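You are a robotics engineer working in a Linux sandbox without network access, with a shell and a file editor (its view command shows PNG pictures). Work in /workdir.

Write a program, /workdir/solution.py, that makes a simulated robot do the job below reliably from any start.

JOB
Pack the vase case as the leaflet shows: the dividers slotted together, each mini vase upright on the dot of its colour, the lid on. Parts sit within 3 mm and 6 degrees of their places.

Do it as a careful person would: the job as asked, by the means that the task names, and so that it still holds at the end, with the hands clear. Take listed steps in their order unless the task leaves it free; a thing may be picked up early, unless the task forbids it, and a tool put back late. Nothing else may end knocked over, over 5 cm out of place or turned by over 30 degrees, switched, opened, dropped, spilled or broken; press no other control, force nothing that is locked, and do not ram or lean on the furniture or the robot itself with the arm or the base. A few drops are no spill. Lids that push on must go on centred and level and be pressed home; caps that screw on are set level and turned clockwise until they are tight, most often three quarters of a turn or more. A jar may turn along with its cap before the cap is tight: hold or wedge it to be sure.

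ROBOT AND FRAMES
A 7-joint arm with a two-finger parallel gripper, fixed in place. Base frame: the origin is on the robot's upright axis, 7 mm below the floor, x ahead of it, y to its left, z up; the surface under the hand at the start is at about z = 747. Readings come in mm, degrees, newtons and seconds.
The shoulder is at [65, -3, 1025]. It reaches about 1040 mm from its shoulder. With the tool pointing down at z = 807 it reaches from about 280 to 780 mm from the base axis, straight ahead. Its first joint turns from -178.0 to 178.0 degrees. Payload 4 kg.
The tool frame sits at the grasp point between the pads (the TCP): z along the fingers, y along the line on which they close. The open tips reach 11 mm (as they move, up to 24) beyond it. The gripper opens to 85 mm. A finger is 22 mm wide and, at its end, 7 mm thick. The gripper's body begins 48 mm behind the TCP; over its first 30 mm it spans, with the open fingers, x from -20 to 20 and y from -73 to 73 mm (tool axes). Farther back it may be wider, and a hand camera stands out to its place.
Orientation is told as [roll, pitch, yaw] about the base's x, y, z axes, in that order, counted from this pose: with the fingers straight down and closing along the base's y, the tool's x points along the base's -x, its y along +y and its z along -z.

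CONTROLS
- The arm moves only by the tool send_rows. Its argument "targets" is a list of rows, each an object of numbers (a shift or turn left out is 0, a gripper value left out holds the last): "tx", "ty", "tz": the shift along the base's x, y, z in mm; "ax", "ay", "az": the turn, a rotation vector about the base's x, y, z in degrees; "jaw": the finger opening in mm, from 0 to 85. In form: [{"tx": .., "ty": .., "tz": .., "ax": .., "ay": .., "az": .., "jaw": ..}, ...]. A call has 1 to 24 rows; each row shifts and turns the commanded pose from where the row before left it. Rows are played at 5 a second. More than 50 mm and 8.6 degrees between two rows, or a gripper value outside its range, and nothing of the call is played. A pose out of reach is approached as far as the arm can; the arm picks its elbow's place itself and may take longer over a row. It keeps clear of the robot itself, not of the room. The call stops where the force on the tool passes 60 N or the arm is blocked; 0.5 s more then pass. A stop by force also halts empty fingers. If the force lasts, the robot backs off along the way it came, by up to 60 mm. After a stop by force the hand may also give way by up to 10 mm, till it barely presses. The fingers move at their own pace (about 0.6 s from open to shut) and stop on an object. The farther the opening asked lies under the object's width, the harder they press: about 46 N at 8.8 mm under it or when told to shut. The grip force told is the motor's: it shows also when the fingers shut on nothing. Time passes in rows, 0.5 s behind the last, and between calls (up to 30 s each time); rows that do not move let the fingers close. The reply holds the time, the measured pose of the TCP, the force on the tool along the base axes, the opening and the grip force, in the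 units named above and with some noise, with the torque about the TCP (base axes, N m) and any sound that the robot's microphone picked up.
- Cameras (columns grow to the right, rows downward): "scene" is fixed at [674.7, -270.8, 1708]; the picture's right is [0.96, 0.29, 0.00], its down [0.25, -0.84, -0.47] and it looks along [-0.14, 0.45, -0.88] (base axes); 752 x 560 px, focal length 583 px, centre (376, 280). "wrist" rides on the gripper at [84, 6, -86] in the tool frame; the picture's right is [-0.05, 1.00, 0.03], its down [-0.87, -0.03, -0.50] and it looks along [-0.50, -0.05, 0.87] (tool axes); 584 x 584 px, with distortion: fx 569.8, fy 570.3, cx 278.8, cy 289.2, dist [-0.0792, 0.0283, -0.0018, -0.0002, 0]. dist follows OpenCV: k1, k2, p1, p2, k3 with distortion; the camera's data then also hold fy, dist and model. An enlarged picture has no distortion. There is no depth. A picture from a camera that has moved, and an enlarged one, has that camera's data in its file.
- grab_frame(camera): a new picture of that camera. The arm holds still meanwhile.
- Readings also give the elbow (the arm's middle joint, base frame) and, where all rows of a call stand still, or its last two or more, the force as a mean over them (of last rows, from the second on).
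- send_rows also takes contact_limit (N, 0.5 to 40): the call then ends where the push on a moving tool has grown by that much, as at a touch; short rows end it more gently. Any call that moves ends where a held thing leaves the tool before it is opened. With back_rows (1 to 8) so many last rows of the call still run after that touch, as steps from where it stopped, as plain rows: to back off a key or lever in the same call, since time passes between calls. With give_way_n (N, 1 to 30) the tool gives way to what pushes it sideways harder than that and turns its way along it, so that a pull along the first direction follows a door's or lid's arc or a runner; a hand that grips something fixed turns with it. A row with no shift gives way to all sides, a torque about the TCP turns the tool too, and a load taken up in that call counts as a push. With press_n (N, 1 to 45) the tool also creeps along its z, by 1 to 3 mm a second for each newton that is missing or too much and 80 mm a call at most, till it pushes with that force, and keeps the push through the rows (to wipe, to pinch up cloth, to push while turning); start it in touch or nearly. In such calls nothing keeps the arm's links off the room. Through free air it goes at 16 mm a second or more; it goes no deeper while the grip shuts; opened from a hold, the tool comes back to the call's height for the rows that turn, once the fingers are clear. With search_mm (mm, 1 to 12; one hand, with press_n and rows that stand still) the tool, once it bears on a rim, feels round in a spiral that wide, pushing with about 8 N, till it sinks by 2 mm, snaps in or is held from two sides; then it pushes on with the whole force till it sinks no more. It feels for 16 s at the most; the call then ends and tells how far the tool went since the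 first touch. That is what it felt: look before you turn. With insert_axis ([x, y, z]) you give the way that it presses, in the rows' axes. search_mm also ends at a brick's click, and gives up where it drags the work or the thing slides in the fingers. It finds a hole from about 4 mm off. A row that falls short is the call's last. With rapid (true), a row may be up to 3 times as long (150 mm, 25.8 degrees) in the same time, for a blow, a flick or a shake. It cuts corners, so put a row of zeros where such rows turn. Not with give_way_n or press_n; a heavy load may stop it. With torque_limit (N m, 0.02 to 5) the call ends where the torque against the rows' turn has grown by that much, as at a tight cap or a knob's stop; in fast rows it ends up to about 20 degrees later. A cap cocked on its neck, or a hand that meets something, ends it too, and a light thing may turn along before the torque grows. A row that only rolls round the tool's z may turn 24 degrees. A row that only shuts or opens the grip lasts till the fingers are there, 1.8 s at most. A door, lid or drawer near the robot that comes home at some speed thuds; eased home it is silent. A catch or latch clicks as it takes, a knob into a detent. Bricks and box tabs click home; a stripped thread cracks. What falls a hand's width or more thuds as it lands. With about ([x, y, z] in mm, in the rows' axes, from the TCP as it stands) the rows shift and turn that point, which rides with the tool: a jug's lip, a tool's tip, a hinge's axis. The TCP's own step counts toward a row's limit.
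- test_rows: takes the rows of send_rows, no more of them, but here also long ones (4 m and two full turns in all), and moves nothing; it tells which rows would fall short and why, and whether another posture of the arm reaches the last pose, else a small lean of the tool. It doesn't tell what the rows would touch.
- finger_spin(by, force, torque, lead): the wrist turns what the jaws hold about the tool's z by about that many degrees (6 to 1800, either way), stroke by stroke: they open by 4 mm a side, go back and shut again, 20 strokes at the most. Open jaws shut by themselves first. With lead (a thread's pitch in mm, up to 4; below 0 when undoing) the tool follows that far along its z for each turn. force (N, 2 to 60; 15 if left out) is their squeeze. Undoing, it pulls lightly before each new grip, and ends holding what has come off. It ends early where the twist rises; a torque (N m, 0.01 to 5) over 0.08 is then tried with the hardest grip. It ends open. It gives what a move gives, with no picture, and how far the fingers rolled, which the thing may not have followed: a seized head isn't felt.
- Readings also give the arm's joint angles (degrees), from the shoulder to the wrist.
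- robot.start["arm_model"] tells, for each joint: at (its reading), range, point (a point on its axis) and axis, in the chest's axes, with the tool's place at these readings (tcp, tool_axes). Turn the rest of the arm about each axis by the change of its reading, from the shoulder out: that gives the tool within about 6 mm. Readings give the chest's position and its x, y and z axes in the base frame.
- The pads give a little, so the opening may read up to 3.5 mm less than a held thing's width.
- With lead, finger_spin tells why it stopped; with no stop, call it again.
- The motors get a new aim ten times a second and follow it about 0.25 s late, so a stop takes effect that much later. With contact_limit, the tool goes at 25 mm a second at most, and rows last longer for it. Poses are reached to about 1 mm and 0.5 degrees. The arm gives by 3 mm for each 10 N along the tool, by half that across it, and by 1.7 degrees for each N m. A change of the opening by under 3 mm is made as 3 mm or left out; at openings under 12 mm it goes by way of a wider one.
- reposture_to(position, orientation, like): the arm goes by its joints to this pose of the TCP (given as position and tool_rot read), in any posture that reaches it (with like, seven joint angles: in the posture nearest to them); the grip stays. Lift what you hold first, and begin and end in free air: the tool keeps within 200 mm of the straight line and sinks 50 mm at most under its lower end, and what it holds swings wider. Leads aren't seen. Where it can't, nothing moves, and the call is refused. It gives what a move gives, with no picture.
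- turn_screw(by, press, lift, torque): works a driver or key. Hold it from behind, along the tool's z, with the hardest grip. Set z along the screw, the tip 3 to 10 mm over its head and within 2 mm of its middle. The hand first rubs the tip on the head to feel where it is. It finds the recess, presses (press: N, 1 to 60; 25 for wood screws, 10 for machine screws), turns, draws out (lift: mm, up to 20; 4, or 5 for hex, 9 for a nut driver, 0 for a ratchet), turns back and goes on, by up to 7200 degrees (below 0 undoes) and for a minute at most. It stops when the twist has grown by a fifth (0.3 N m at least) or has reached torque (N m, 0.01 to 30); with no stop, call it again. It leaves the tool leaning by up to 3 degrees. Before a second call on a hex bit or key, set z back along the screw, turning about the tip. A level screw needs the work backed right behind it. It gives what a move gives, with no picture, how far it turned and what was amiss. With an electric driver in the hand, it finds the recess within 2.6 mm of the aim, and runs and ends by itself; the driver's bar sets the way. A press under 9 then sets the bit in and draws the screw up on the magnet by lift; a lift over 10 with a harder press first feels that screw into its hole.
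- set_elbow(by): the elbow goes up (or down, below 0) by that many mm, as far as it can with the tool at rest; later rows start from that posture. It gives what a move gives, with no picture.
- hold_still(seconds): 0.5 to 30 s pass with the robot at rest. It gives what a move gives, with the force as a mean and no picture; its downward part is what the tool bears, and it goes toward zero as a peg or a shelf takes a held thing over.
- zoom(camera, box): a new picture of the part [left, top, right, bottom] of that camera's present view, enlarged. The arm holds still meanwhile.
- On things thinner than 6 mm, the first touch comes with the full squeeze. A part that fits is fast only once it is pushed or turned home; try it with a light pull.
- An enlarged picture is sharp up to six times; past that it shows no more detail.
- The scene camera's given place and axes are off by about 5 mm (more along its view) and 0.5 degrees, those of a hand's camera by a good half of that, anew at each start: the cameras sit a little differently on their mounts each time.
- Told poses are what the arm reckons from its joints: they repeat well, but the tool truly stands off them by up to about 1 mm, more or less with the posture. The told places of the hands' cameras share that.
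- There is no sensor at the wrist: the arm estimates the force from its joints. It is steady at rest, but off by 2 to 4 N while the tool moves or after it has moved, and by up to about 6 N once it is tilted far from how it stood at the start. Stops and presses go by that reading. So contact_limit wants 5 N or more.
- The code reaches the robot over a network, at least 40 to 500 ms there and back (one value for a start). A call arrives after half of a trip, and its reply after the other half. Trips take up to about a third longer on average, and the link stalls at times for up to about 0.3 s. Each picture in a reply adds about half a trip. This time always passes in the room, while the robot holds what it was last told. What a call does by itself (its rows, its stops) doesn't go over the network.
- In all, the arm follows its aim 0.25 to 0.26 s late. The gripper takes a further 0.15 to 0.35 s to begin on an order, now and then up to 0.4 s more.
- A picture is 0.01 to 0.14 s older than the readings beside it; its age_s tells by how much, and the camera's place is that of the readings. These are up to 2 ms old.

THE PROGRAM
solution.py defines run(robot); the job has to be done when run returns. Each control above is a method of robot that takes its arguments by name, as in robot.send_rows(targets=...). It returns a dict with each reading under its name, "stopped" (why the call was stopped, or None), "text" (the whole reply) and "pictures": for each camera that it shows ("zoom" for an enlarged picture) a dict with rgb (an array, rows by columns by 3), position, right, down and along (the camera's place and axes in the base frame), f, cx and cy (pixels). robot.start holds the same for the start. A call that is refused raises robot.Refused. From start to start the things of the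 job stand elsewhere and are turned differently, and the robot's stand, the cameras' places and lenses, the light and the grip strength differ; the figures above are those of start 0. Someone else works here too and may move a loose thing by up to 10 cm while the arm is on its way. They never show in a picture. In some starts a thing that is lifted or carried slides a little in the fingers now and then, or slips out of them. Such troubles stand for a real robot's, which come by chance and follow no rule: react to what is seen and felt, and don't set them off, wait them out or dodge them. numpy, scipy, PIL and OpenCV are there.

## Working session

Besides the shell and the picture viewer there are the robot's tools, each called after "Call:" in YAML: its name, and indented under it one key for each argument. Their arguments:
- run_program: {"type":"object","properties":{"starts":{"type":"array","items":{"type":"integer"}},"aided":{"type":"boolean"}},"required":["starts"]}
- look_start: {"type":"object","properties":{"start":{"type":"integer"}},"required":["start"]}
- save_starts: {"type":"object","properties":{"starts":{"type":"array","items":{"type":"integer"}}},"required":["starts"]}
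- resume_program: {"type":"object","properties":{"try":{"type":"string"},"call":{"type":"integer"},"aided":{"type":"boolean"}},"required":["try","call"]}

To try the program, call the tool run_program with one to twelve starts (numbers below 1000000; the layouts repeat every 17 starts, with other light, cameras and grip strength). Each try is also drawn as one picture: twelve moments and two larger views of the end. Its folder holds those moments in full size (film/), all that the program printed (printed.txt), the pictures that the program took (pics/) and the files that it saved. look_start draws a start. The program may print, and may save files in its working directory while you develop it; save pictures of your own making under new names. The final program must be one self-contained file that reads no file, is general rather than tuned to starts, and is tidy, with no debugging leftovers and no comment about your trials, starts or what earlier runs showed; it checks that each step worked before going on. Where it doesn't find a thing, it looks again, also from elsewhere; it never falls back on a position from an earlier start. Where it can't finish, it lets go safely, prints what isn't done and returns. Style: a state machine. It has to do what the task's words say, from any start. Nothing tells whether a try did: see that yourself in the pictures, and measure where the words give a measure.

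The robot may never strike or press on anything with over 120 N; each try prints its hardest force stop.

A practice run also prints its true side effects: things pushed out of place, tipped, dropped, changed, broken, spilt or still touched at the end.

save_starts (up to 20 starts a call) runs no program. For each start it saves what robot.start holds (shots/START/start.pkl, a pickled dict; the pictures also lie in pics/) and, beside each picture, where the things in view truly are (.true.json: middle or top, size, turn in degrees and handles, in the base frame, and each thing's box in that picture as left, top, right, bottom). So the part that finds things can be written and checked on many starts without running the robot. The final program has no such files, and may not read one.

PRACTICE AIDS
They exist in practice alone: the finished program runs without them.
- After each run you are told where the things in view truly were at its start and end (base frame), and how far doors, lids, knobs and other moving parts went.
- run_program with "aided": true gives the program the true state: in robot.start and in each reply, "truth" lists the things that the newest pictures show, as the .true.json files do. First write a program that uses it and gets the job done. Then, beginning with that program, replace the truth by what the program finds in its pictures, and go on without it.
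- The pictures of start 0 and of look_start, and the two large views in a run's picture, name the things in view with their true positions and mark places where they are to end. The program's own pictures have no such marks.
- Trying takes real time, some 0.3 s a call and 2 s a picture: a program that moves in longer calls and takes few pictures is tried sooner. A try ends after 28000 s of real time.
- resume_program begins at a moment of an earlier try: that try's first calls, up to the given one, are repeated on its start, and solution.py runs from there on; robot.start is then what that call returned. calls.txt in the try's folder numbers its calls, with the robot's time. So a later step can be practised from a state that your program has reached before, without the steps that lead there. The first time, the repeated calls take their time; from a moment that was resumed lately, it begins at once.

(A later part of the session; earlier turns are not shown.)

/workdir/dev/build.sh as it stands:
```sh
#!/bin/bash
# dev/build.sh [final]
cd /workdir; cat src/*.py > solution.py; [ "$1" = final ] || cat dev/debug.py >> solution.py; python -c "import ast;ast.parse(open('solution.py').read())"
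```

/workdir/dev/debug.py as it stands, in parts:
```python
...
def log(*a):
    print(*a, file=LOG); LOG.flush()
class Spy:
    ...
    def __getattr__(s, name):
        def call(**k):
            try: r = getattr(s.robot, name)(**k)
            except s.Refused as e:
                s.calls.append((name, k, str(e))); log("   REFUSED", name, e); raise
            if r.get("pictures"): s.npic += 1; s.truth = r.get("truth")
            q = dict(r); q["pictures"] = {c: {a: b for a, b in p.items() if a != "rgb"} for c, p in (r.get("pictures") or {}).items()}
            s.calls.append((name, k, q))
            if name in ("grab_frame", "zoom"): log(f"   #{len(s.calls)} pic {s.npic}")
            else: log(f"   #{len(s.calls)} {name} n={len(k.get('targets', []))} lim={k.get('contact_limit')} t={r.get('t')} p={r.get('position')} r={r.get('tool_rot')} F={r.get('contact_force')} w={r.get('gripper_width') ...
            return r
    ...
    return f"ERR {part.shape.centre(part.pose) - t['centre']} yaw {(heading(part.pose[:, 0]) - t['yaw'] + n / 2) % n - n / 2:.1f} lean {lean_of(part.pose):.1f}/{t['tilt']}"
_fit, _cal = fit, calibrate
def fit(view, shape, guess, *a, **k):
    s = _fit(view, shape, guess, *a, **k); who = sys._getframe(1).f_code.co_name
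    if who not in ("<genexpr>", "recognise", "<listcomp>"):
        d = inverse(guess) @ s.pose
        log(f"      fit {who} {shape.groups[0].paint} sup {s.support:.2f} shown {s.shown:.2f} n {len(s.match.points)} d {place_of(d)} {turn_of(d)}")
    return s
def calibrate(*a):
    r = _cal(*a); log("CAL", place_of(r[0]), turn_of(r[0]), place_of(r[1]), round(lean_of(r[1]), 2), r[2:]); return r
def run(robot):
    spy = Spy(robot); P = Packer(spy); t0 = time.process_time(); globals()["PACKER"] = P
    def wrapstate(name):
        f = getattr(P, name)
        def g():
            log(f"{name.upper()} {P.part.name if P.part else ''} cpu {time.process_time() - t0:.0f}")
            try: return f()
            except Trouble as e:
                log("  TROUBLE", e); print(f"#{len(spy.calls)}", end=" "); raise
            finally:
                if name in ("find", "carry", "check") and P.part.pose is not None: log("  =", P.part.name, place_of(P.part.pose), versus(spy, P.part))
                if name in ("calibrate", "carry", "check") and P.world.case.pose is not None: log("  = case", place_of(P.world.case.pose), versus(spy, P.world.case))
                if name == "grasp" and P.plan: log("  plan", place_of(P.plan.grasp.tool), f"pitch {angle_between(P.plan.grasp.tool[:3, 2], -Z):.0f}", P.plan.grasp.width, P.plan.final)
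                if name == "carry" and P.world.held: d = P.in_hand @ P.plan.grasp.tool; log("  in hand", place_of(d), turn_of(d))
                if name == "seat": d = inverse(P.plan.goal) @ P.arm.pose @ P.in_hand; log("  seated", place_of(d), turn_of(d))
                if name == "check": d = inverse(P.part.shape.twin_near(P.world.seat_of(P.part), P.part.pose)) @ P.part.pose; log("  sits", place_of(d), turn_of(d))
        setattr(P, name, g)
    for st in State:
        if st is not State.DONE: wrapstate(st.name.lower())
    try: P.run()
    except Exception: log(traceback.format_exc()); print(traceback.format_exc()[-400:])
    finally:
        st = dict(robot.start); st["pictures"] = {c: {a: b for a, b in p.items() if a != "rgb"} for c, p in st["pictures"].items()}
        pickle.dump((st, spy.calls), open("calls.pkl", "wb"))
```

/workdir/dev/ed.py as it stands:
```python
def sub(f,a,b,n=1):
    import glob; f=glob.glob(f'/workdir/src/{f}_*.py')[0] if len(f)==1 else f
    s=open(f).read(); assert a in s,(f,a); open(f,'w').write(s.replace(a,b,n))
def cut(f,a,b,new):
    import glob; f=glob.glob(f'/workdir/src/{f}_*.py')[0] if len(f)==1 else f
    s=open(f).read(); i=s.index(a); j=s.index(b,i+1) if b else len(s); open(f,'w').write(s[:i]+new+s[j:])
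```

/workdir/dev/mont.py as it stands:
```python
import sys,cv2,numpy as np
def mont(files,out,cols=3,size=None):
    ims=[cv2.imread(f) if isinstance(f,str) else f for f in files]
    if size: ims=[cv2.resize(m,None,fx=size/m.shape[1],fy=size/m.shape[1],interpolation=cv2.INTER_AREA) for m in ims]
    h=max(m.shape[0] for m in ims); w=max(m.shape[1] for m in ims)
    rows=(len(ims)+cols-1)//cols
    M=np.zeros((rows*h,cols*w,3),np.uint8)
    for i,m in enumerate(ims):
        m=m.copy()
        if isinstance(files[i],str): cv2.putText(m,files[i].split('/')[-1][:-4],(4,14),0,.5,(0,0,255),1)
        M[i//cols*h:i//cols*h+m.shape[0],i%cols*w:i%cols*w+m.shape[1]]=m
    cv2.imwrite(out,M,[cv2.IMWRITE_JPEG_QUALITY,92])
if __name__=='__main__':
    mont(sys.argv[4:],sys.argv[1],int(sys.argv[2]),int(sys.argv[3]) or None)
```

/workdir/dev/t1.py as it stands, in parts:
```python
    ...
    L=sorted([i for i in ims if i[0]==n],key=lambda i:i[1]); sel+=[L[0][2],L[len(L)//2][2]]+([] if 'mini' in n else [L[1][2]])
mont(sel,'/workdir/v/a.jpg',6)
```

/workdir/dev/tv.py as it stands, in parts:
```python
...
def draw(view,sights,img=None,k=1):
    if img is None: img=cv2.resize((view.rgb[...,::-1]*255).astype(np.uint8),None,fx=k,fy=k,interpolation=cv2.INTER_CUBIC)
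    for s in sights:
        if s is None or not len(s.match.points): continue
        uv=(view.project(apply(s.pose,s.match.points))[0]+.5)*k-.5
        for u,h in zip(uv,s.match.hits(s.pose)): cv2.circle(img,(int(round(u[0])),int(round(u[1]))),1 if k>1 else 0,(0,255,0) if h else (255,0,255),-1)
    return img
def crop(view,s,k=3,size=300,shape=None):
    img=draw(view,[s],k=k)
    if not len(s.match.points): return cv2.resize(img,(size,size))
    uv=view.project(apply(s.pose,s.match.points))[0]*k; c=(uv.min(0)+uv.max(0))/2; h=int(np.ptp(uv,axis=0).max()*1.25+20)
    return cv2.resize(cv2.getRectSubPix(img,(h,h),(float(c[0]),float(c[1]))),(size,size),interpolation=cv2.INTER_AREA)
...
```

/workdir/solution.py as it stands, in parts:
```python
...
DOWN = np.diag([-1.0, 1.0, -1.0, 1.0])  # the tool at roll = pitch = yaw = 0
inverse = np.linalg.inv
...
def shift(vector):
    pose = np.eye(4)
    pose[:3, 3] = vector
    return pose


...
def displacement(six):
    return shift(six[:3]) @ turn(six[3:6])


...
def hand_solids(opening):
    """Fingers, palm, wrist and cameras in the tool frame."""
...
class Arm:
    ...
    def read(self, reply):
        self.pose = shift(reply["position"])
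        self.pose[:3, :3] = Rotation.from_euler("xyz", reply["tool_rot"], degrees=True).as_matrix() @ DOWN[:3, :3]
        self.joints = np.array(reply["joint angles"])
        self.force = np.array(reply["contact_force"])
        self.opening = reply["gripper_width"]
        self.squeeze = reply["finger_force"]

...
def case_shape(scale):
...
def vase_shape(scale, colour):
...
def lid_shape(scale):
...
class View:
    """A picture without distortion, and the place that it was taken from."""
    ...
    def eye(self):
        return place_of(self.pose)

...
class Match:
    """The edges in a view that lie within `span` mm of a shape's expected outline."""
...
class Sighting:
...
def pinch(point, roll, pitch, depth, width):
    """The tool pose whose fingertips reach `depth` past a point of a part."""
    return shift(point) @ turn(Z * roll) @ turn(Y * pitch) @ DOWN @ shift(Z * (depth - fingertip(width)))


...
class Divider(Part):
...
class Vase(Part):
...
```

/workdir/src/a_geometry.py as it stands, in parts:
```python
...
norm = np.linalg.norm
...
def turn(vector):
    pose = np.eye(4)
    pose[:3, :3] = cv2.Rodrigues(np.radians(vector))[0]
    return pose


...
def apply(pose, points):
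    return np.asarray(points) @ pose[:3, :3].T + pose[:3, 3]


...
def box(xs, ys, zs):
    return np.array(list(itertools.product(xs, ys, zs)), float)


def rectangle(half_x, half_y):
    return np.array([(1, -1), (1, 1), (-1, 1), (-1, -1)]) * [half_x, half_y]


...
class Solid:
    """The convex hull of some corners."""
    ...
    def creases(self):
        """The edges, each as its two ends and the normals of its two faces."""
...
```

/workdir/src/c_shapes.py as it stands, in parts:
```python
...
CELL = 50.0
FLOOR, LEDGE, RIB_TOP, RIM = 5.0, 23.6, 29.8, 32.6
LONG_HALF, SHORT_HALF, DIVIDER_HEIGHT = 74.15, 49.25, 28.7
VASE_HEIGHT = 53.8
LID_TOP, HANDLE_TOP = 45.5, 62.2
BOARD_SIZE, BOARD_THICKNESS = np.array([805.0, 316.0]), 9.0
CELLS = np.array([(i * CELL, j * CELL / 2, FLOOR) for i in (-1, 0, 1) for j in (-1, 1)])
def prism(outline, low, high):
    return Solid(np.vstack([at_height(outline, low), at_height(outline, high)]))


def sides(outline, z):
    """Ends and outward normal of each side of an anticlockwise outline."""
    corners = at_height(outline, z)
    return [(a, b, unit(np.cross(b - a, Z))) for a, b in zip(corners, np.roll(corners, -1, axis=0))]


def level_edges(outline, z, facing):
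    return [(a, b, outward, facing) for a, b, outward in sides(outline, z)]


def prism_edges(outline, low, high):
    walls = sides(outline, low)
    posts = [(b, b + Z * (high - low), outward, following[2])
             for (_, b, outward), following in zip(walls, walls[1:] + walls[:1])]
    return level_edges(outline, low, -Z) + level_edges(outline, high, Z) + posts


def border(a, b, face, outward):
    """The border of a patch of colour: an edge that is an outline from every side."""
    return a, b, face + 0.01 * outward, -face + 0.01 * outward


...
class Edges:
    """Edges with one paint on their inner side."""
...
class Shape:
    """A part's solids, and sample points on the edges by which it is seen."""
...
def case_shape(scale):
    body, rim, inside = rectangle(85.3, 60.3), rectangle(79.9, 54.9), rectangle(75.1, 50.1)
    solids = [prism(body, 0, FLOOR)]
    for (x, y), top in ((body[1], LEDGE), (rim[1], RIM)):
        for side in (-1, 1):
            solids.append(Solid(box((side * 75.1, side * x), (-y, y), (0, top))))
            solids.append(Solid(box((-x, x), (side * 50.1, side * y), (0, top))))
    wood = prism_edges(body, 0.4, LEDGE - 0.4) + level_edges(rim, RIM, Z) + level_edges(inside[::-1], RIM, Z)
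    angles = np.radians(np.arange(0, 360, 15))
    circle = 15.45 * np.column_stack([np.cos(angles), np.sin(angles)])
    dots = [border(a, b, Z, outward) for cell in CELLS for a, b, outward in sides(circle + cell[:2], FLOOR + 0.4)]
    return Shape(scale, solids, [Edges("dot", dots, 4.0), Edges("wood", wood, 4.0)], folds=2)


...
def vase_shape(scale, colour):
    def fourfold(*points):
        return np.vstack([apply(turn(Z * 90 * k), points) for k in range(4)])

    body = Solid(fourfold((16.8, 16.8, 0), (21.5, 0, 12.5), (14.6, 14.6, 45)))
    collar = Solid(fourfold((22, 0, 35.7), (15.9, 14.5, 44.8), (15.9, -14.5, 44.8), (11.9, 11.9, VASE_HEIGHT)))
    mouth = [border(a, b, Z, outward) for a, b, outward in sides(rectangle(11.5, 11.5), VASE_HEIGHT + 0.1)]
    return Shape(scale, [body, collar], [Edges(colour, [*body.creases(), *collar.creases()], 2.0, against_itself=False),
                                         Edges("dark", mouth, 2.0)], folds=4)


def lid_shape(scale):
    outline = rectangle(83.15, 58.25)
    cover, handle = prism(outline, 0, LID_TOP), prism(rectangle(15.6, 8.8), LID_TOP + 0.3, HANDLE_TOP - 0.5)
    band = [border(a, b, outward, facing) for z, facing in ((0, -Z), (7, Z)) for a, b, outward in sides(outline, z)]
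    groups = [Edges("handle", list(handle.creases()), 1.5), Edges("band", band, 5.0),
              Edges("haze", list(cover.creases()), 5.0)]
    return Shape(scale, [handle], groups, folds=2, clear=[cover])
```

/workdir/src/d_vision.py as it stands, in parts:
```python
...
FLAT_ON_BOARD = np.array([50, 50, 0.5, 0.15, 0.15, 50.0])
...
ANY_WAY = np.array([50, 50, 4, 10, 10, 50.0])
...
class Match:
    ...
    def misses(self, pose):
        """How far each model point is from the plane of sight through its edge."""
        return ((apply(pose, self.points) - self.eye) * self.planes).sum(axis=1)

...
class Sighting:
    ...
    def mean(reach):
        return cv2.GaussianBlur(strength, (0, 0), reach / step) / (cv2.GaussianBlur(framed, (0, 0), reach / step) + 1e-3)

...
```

View /workdir/runs/008_start0/film.png

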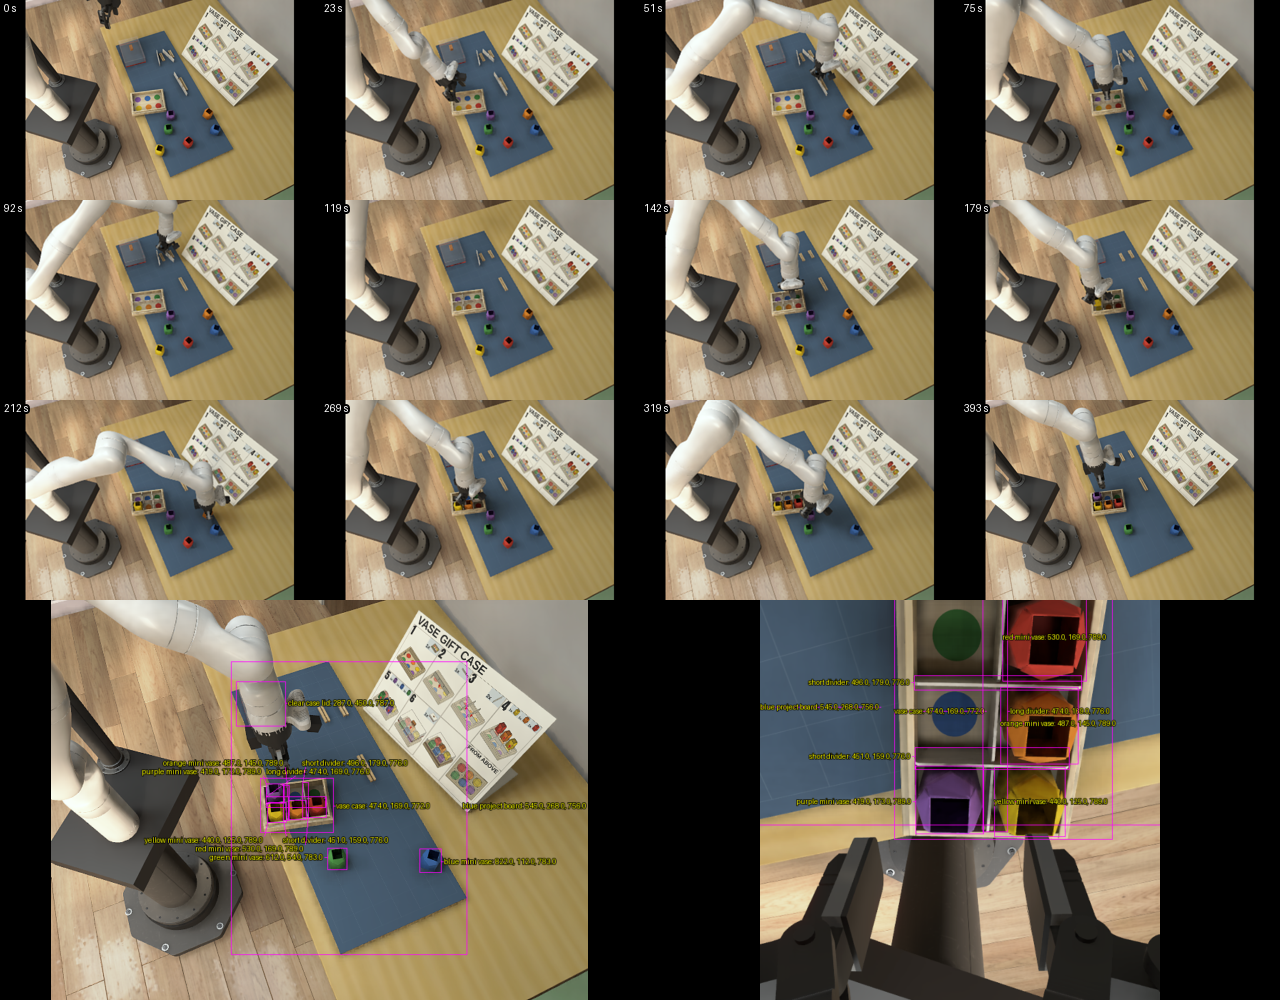

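```bash
cd /workdir
cat > dev/rp.py <<'E'
from tv import *
import re,os
class Run:
    def __init__(s,d):
        s.d=d=sorted(glob.glob(f'/workdir/runs/{d}'))[-1]; s.start,s.calls=pickle.load(open(d+'/calls.pkl','rb'))
        fs=[f for f in sorted(glob.glob(d+'/pics/*.png'),key=lambda f:int(os.path.basename(f).split('_')[0])) if '/000_' not in f]
        s.pics=[i+1 for i,c in enumerate(s.calls) if c[0] in('grab_frame','zoom')]; s.files=dict(zip(s.pics,fs))
        s.log=open(d+'/log.txt').read(); m=re.findall(r'CAL \[(.*?)\] \[(.*?)\] \[(.*?)\].*?float64\((.*?)\)',s.log)
        s.C=displacement(np.array((m[-1][0]+' '+m[-1][1]).split(),float)) if m else np.eye(4); s.k=float(m[-1][3]) if m else 1.; s.level=float(m[-1][2].split()[2]) if m else 756.
        p=dict(s.start['pictures']['wrist'],rgb=np.zeros((584,584,3),np.uint8)); s.mount=inverse(s.tool(s.start))@View(p).told
        s.fits=pickle.load(open(d+'/fits.pkl','rb')) if os.path.exists(d+'/fits.pkl') else []
    def tool(s,r):
        P=shift(r['position']); P[:3,:3]=Rotation.from_euler('xyz',r['tool_rot'],degrees=True).as_matrix()@DOWN[:3,:3]; return P
    def pic(s,n):
        (c,p),=s.calls[n-1][2]['pictures'].items(); return c,dict(p,rgb=cv2.imread(s.files[n])[...,::-1].copy())
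    def view(s,n):
        c,p=s.pic(n); v=View(p,s.C if c=='wrist' else np.eye(4)); r=s.calls[n-1][2]; v.tool=s.tool(r); v.truth=r.get('truth')
        v.hand=[(h,v.tool) for h in hand_solids(r['gripper_width'])[:6]]; return v
    def shape(s,name):
        k=s.k
        return case_shape(k) if name=='case' else lid_shape(k) if name=='lid' else vase_shape(k,name.split()[0]) if 'vase' in name else Divider(name,k,None,'short' in name).shape
    def show(s,sel,out='/workdir/v/a.jpg',cols=4,size=380):
        ims=[]
        for f in s.fits:
            if sel(f):
                v=s.view(f['n']); sh=s.shape(f['name']); m=Match(v,sh,f['pose'],1,[]); im=crop(v,Sighting(f['pose'],0,0,0,m),size=size)
                cv2.putText(im,f"#{f['n']} {f['who']} {f['sup']:.2f}",(4,14),0,.5,(0,255,255),1); ims.append(im)
        if out: mont(ims,out,cols)
        return ims
E
python - <<'E'
from dev.ed import *
sub('dev/debug.py','''        d = inverse(guess) @ s.pose
''','''        d = inverse(guess) @ s.pose
        W = PACKER.world; name = next((p.name for p in W.parts if p.shape is shape), "case")
        FITS.append(dict(n=len(PACKER.robot.calls), who=who, name=name, guess=guess, pose=s.pose, sup=s.support, shown=s.shown))
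''')
sub('dev/debug.py','_fit, _cal = fit, calibrate','_fit, _cal, FITS = fit, calibrate, []')
sub('dev/debug.py','''open("calls.pkl", "wb"))''','''open("calls.pkl", "wb")); pickle.dump(FITS, open("fits.pkl", "wb"))''')
E
cd dev; grep -B1 "watch_load [yorp]" ../runs/008_start0/log.txt | grep pic | tr '\n' ' '; cat > t3.py <<'E'
from rp import *
R=Run('008_start0'); ims=[]
for n,c in re.findall(r'#(\d+) pic \d+\n\s+fit watch_load ([yorp]\w+)',R.log)[:7:2]:
    v=R.view(int(n)); sh=vase_shape(R.k,c); g=v.tool@inverse(pinch(Z*40.6,45,0,9,43)); s=fit(v,sh,g,Vase.play,5,axes=v.tool)
    ims+=[draw(v,[s],k=2)[250:950,230:930]]
mont(ims,'../v/a.jpg',2)
E
python t3.py
```

```text
   #88 pic 25    #107 pic 29    #109 pic 30    #126 pic 33    #128 pic 34    #147 pic 38    #149 pic 39    #168 pic 43    #170 pic 44 Traceback (most recent call last):
  File "/workdir/dev/t3.py", line 4, in <module>
    v=R.view(int(n)); sh=vase_shape(R.k,c); g=v.tool@inverse(pinch(Z*40.6,45,0,9,43)); s=fit(v,sh,g,Vase.play,5,axes=v.tool)
  File "/workdir/dev/rp.py", line 17, in view
    c,p=s.pic(n); v=View(p,s.C if c=='wrist' else np.eye(4)); r=s.calls[n-1][2]; v.tool=s.tool(r); v.truth=r.get('truth')
                                                                                        ~~~~~~^^^
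  File "/workdir/dev/rp.py", line 13, in tool
    P=shift(r['position']); P[:3,:3]=Rotation.from_euler('xyz',r['tool_rot'],degrees=True).as_matrix()@DOWN[:3,:3]; return P
            ~^^^^^^^^^^^^
KeyError: 'position'
```

View /workdir/v/a.jpg

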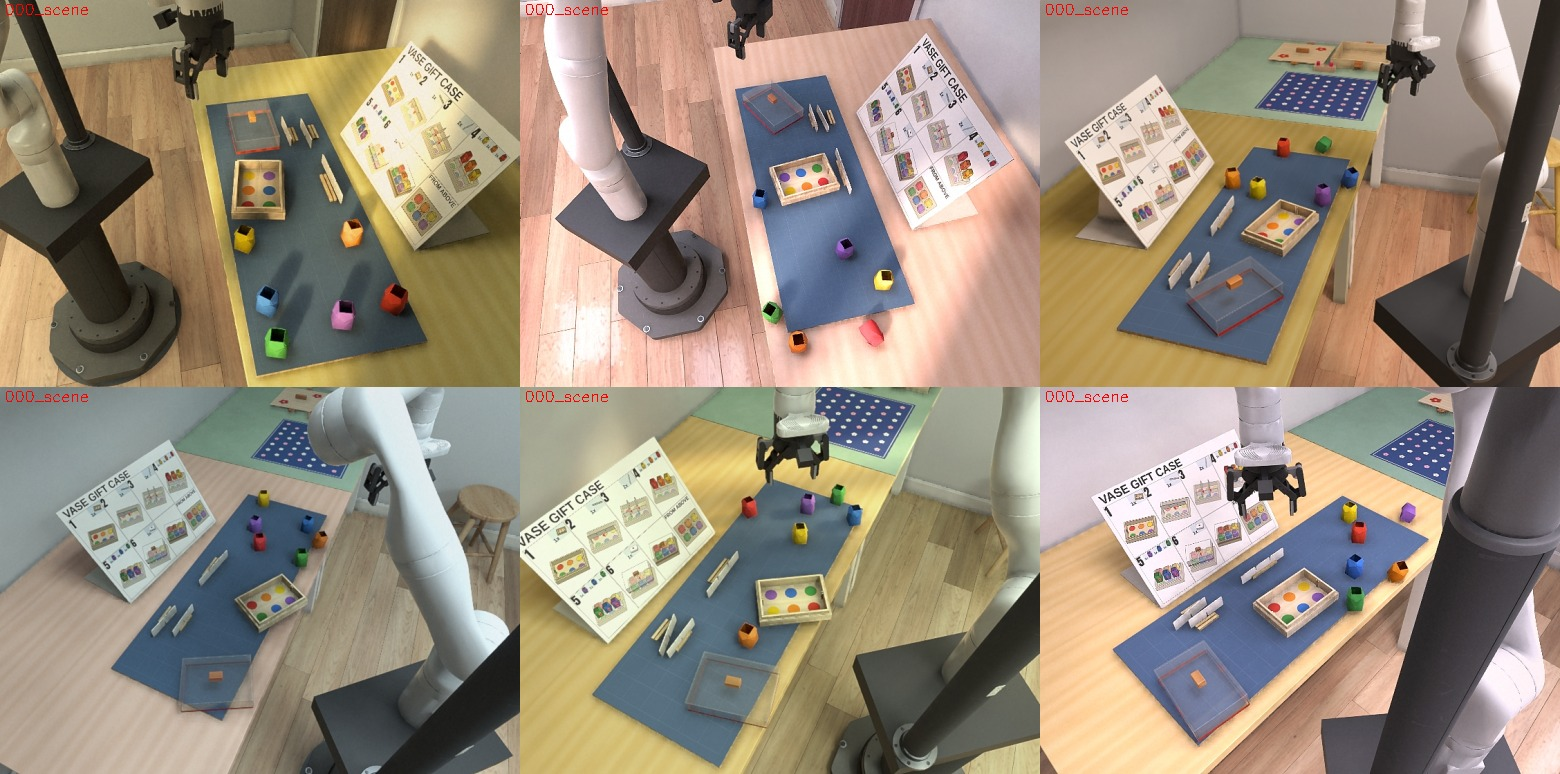

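```bash
cd /workdir/dev; rm ../v/a.jpg; python - <<'E'
from ed import *
sub('rp.py',"v.tool=s.tool(r); v.truth=r.get('truth')","v.truth=r.get('truth'); r=next((c[2] for c in s.calls[:n][::-1] if 'gripper_width' in c[2]),s.start); v.tool=v.told@inverse(s.mount) if c=='wrist' else s.tool(r)")
E
python t3.py
```

```text
(no output)
```

View /workdir/v/a.jpg

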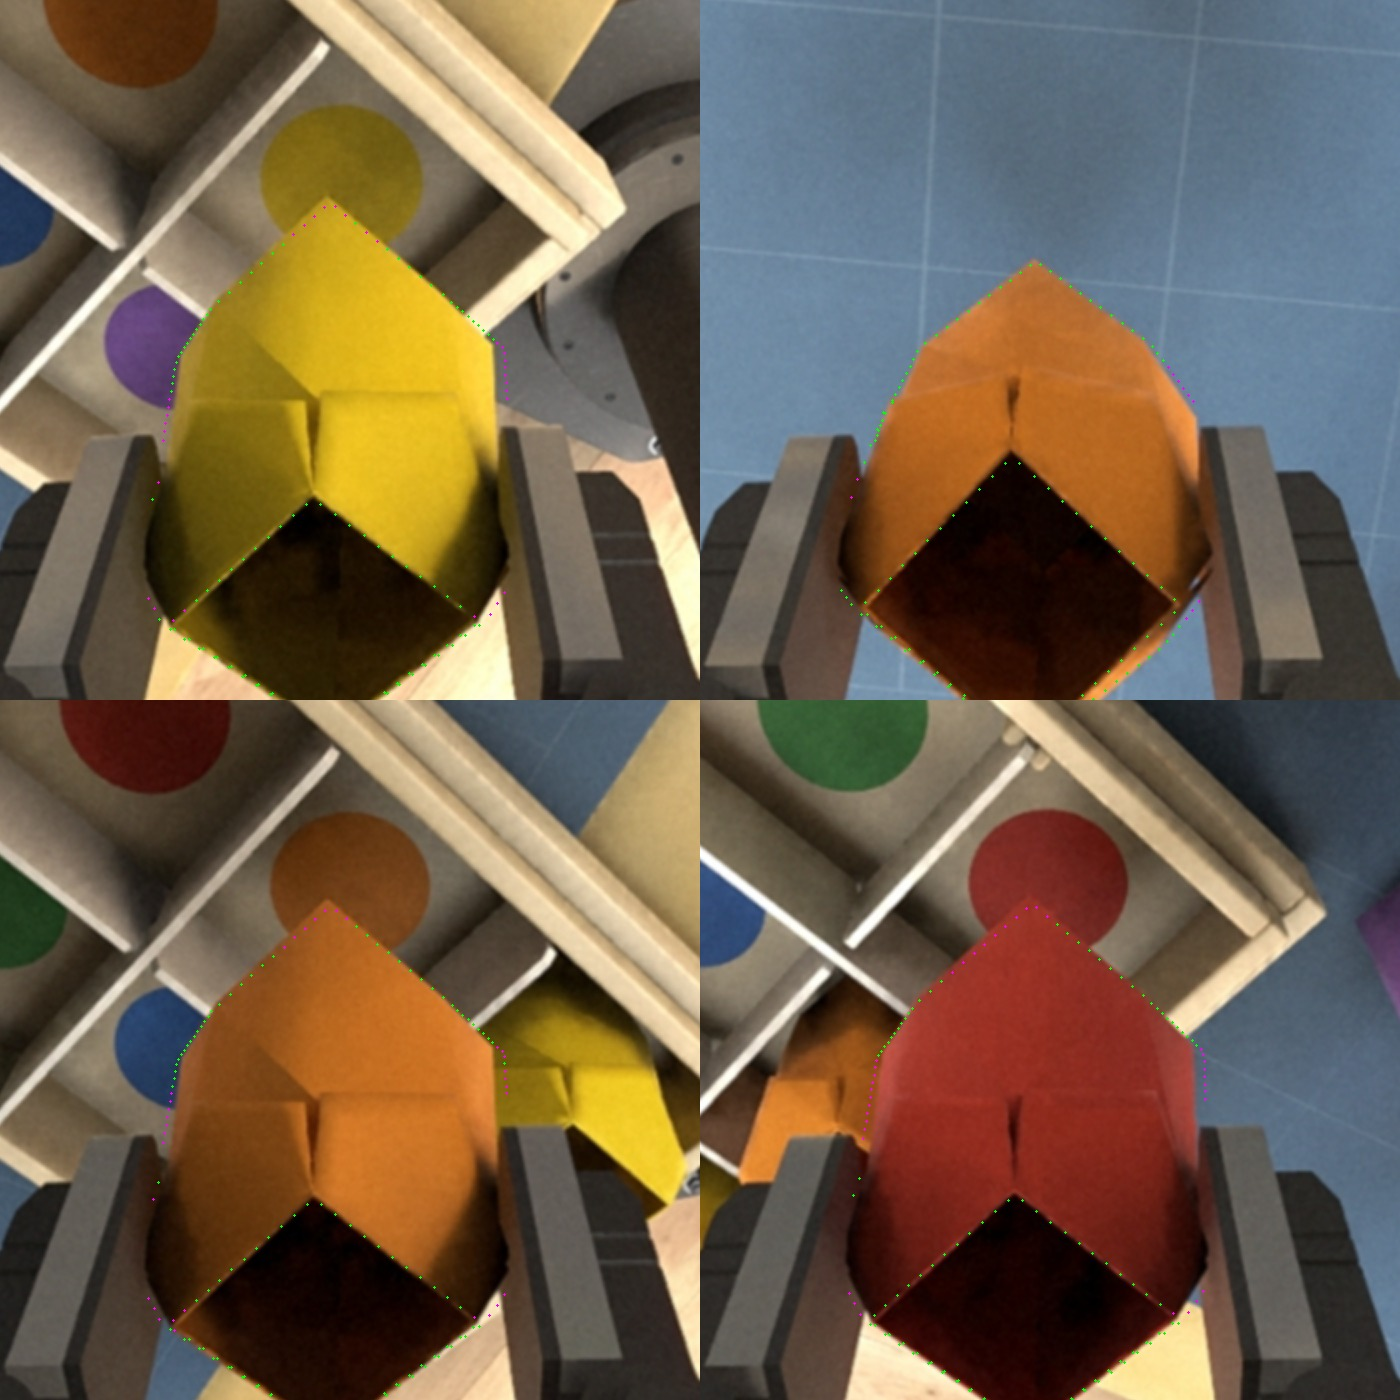

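```bash
cd /workdir/dev; cat > opt.py <<'E'
from rp import *
def descend(f,x,step,rounds=3):
    x=np.array(x,float); step=np.array(step,float)*np.ones(len(x)); best=f(x)
    for r in range(rounds):
        for i in range(len(x)):
            e=np.eye(len(x))[i]*step[i]; a,b=f(x-e),f(x+e); c=a+b-2*best
            t=np.clip((a-b)/(2*c),-2.5,2.5) if c>1e-9 else (2 if b<a else -2)
            cands=[(best,0),(a,-1),(b,1),(f(x+t*e),t)]; best,t=min(cands); x=x+t*e
        print(r,round(best,4),x,flush=True); step*=.7
    return x
def cost(s):
    m=s.match; return np.mean(np.where(m.weights>.12,np.minimum(m.misses(s.pose)**2,.6),.6))
E
cat > t4.py <<'E'
from opt import *
R=Run('008_start0'); D=[]
for n,c in re.findall(r'#(\d+) pic \d+\n\s+fit watch_load ([yorp]\w+)',R.log):
    if int(n) in (109,128,149,170): continue
    v=R.view(int(n)); g=v.tool@inverse(pinch(Z*40.57,45,0,9,42.84) if n!='107' else pinch(Z*38,45,15,9,42.84))
    if n=='107':
        g=min((v.tool@inverse(pinch(Z*38,45,p,9,42.84)) for p in(15,-15)),key=lean_of)
    D.append((v,c,g,np.array([.3,1,.1,1,1,3]),v.tool))
for n in R.pics[1:]:
    v=R.view(n)
    for t in v.truth:
        if 'mini' in t['name'] and t['foot_top_z'][0]<758 and norm(v.eye-t['centre'])<290:
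            g=shift([*t['centre'][:2],756.3])@turn(Z*t['yaw']); c=t['name'].split()[0]; s=fit(v,vase_shape(1,c),g,FLAT_ON_BOARD,3)
            if s.shown>.9 and s.support>.7: D.append((v,c,s.pose,np.array([50,50,.1,.1,.1,50]),np.eye(4)))
print(len(D))
def mk(p,colour):
    def fourfold(*points): return np.vstack([apply(turn(Z * 90 * k), points) for k in range(4)])
    body = Solid(fourfold((p[0],p[0],p[12]), (p[1], 0, p[2]), (p[3],p[3], 45)))
    collar = Solid(fourfold((p[4], 0, p[5]), (p[6],p[7],p[8]), (p[6],-p[7],p[8]), (p[9],p[9],p[10])))
    mouth = [border(a, b, Z, outward) for a, b, outward in sides(rectangle(p[11],p[11]), p[10] + 0.1)]
    return Shape(1., [body, collar], [Edges(colour, [*body.creases(), *collar.creases()], 2.0, against_itself=False),Edges("dark", mouth, 2.0)], folds=4)
def f(p,ret=False):
    sh=mk(p,'red'); out=[]
    for v,c,g,fr,ax in D: sh.groups[0].paint=c; out.append(fit(v,sh,g,fr,1.4,axes=ax))
    return out if ret else np.mean([cost(s) for s in out])
x=descend(f,[16.8,21.5,12.5,14.6,21,35.7,15.9,14.5,44.8,11.9,53.8,11.5,0],[.3,.3,1,.5,.5,1,.4,.4,.7,.2,.3,.2,.3],4)
mont([crop(d[0],s,size=330) for d,s in zip(D,f(x,True))][:12],'../v/a.jpg',4)
E
time python t4.py
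```

```text
15
0 0.1624 [16.71 21.66 12.5  14.6  22.   35.7  16.03 14.1  44.84 12.1  53.67 11.41 -0.75]
1 0.1588 [16.71 21.65 12.5  14.6  22.   35.7  16.15 13.97 44.84 11.96 53.46 11.3  -0.75]
2 0.1458 [16.71 21.65 12.5  14.52 22.25 35.21 16.15 13.97 44.49 11.76 53.16 11.22 -0.75]
3 0.1312 [16.76 21.65 12.5  14.52 22.25 34.87 16.15 14.02 44.49 11.59 52.9  11.25 -0.96]
real	0m11.824s
user	0m12.077s
sys	0m0.184s
```

View /workdir/v/a.jpg

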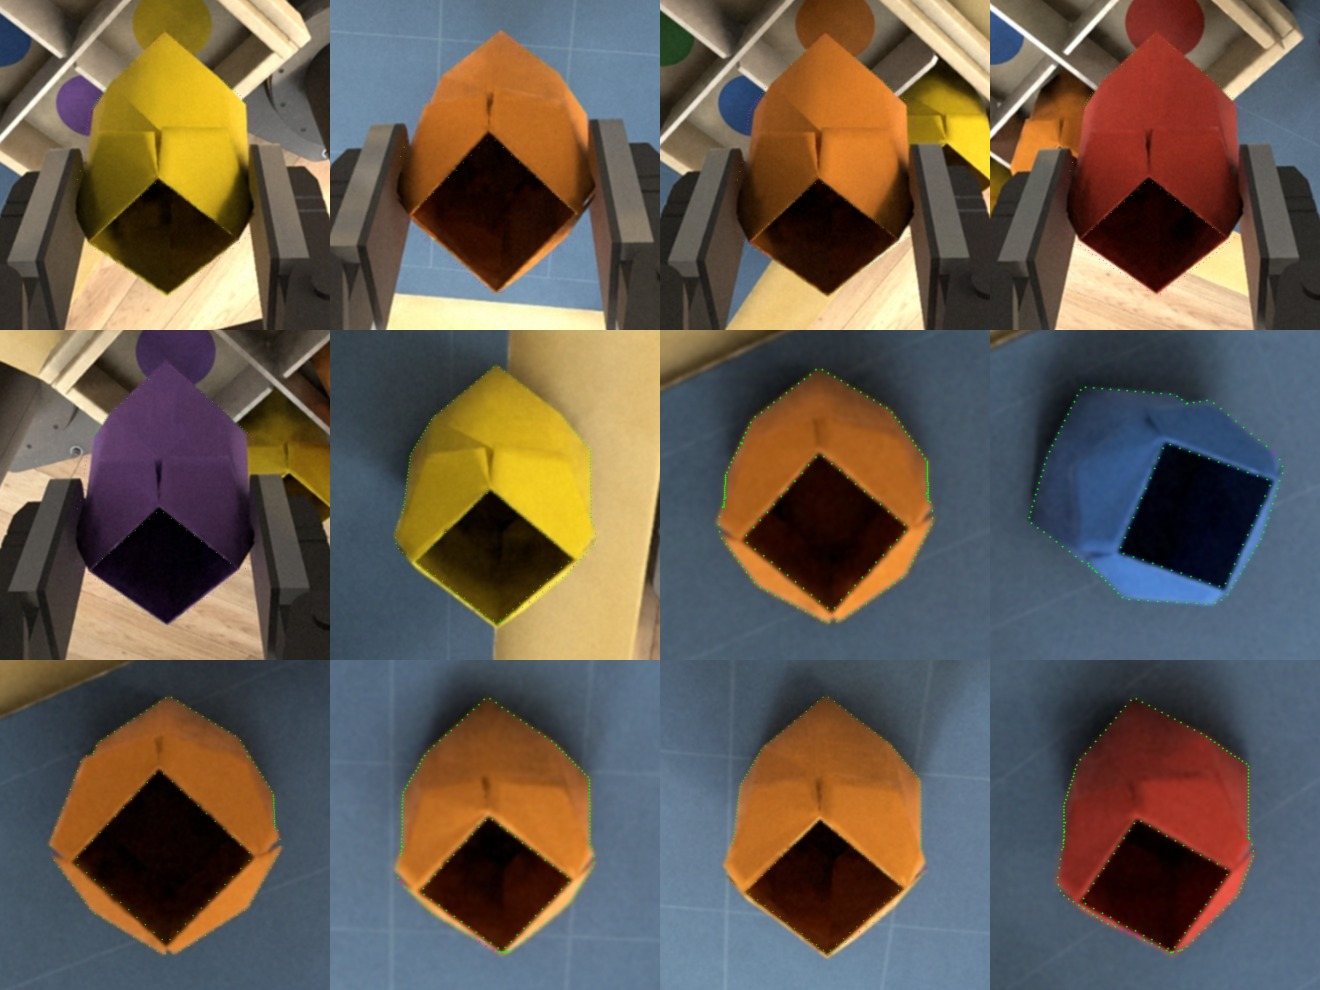

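```bash
cd /workdir/dev; python - <<'E'
from ed import *
sub('c',"FLOOR, LEDGE, RIB_TOP, RIM = 5.0, 23.6, 29.8, 32.6","FLOOR, LEDGE, RIM = 6.0, 24.0, 33.0")
sub('c',"FLOOR + 0.4)]","FLOOR + 0.1)]")
E
cat > t5.py <<'E'
from opt import *
R=Run('008_start0'); k=R.k; L=755.95
V={n:R.view(n) for n in R.pics[1:46]}
def run(mk,D,x,step,rounds=5,colour=False):
    def f(p,ret=False):
        sh=mk(p); out=[]
        for v,c,g,fr in D:
            if c: sh.groups[0].paint=c
            out.append(fit(v,sh,g,fr,1.4))
        return out if ret else np.mean([cost(s) for s in out])
    x=descend(f,x,step,rounds); S=f(x,True); print(np.array([s.support for s in S])); return [crop(d[0],s,size=450) for d,s in zip(D,S)]
FIX=np.array([50,50,.01,.02,.02,50])
def mkcase(p):
    body, rim, inside = rectangle(p[0],p[1]), rectangle(p[2],p[3]), rectangle(p[4],p[5])
    solids = [prism(body, 0, FLOOR)]
    for (x, y), top in ((body[1], p[6]), (rim[1], p[7])):
        for side in (-1, 1):
            solids.append(Solid(box((side * p[4], side * x), (-y, y), (0, top)))); solids.append(Solid(box((-x, x), (side * p[5], side * y), (0, top))))
    wood = prism_edges(body, p[9], p[6]) + level_edges(rim, p[7], Z) + level_edges(inside[::-1], p[7], Z)
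    angles = np.radians(np.arange(0, 360, 15)); circle = p[8] * np.column_stack([np.cos(angles), np.sin(angles)])
    dots = [border(a, b, Z, outward) for cell in CELLS for a, b, outward in sides(circle + cell[:2], FLOOR + 0.1)]
    return Shape(k, solids, [Edges("dot", dots, 4.0), Edges("wood", wood, 4.0)], folds=2)
g=shift([474.3,168.2,L])@turn(Z*-155.5)
run(mkcase,[(V[n],None,g,FIX) for n in (9,11,13,15,17)],[85.5,60.5,80.2,55.1,75.3,50.3,23.8,33,15.45,.4],.25)
def mkv(p):
    def fourfold(*points): return np.vstack([apply(turn(Z * 90 * k), points) for k in range(4)])
    body = Solid(fourfold((p[0],p[0],0), (p[1], 0, p[2]), (p[3],p[3], 45)))
    collar = Solid(fourfold((p[4], 0, p[5]), (p[6],p[7],p[8]), (p[6],-p[7],p[8]), (p[9],p[9],p[10])))
    mouth = [border(a, b, Z, outward) for a, b, outward in sides(rectangle(p[11],p[11]), p[10] + 0.1)]
    return Shape(k, [body, collar], [Edges('red', [*body.creases(), *collar.creases()], 2.0, against_itself=False),Edges("dark", mouth, 2.0)], folds=4)
D=[];DL=[]
for n,v in V.items():
    for t in v.truth:
        g=shift([*t['centre'][:2],L])@turn(Z*t['yaw'])
        if 'mini' in t['name'] and t['foot_top_z'][0]<758 and norm(v.eye-t['centre'])<290:
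            c=t['name'].split()[0]; s=fit(v,vase_shape(1,c),g,FIX,3)
            if s.shown>.9 and s.support>.7: D.append((v,c,s.pose,FIX))
        if 'lid' in t['name']: DL.append((n,v,g))
for n,c in ((88,'yellow'),(126,'orange'),(147,'red'),(168,'purple')):
    v=V[n]; D.append((v,c,fit(v,vase_shape(k,c),v.tool@inverse(pinch(Z*40.57,45,0,9,42.84)),Vase.play,5,axes=v.tool).pose,ANY_WAY))
run(mkv,D,[16.8,21.75,12.5,14.6,22.3,35.5,16.2,14.1,45,11.7,53.6,11.3],[.3,.3,1,.5,.5,1,.4,.4,.7,.2,.3,.2],6)
ims=[]
for n,v,g in DL:
    s=fit(v,lid_shape(1),g,FIX,2)
    if s.shown>.5: print(n,s.support); ims.append(crop(v,s,size=600))
mont(ims[:4],'../v/a.jpg',2)
E
python t5.py | grep -v "^[0-3] 0"
```

```text
4 0.0271 [85.57 60.48 79.57 54.56 75.   50.19 23.01 32.83 15.36  0.46]
[1.   0.92 1.   1.   1.  ]
4 0.0709 [16.83 21.94 12.02 14.41 22.3  35.2  16.33 13.98 45.02 11.3  53.93 11.41]
5 0.0708 [16.82 21.94 12.02 14.41 22.33 35.2  16.33 13.98 45.02 11.3  53.93 11.41]
[0.99 1.   0.99 0.99 0.98 0.99 0.98 1.   0.99 1.   0.82 0.79 0.77 0.78]
```

View /workdir/v/a.jpg

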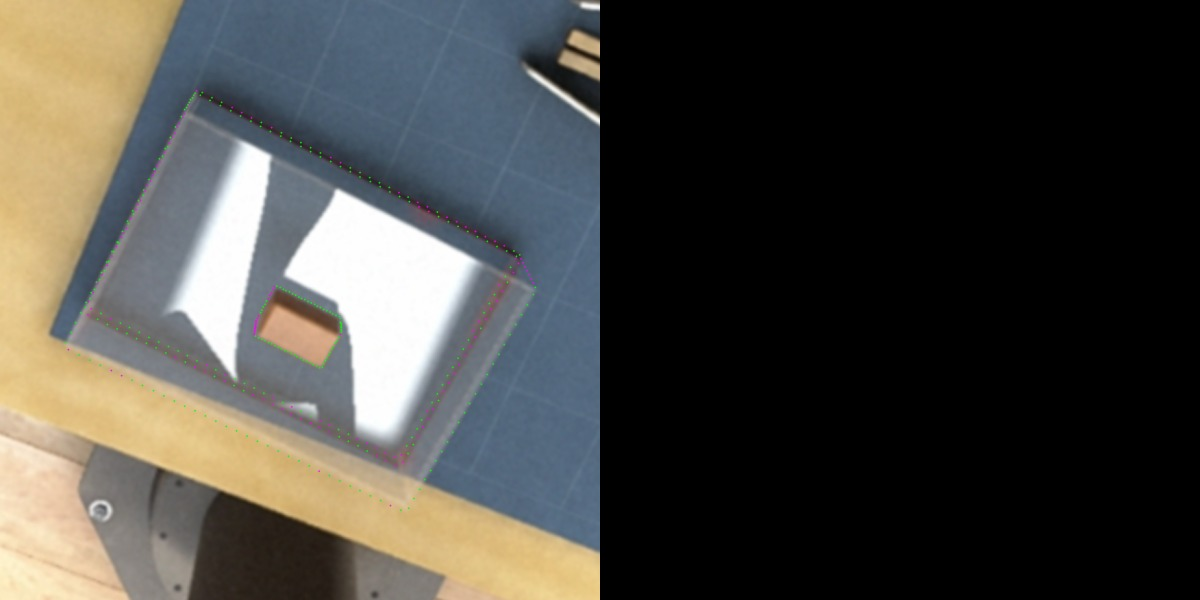

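```bash
cd /workdir/dev; python - <<'E'
from ed import *
sub('c',"rectangle(85.3, 60.3), rectangle(79.9, 54.9), rectangle(75.1, 50.1)","rectangle(85.55, 60.5), rectangle(79.6, 54.6), rectangle(75.1, 50.1)")
sub('c',"prism_edges(body, 0.4, LEDGE - 0.4)","prism_edges(body, 0.4, LEDGE - 0.9)")
sub('c',"6.0, 24.0, 33.0","6.0, 24.0, 32.9")
sub('c',"VASE_HEIGHT = 53.8","VASE_HEIGHT = 54.0")
sub('c',"(16.8, 16.8, 0), (21.5, 0, 12.5), (14.6, 14.6, 45)","(16.8, 16.8, 0), (21.9, 0, 12), (14.4, 14.4, 45)")
sub('c',"(22, 0, 35.7), (15.9, 14.5, 44.8), (15.9, -14.5, 44.8), (11.9, 11.9, VASE_HEIGHT)","(22.3, 0, 35.2), (16.3, 14, 45), (16.3, -14, 45), (11.4, 11.4, VASE_HEIGHT)")
sub('c',"rectangle(11.5, 11.5)","rectangle(11.35, 11.35)")
sub('c',"74.15, 49.25, 28.7","74.5, 49.5, 29.0")
sub('c',"45.5, 62.2","46.0, 63.0")
sub('c',"rectangle(83.15, 58.25)","rectangle(83.5, 58.5)")
E
./build.sh; cat > brief.sh <<'E'
#!/bin/bash
# brief.sh run_dir [pattern]
grep -E "${2:-^  (=|plan|in hand|seated|sits|TROUBLE)|^CAL}" /workdir/runs/$1/log.txt | cut -c1-${3:-130}
E
chmod +x brief.sh
```

```text
(no output)
```

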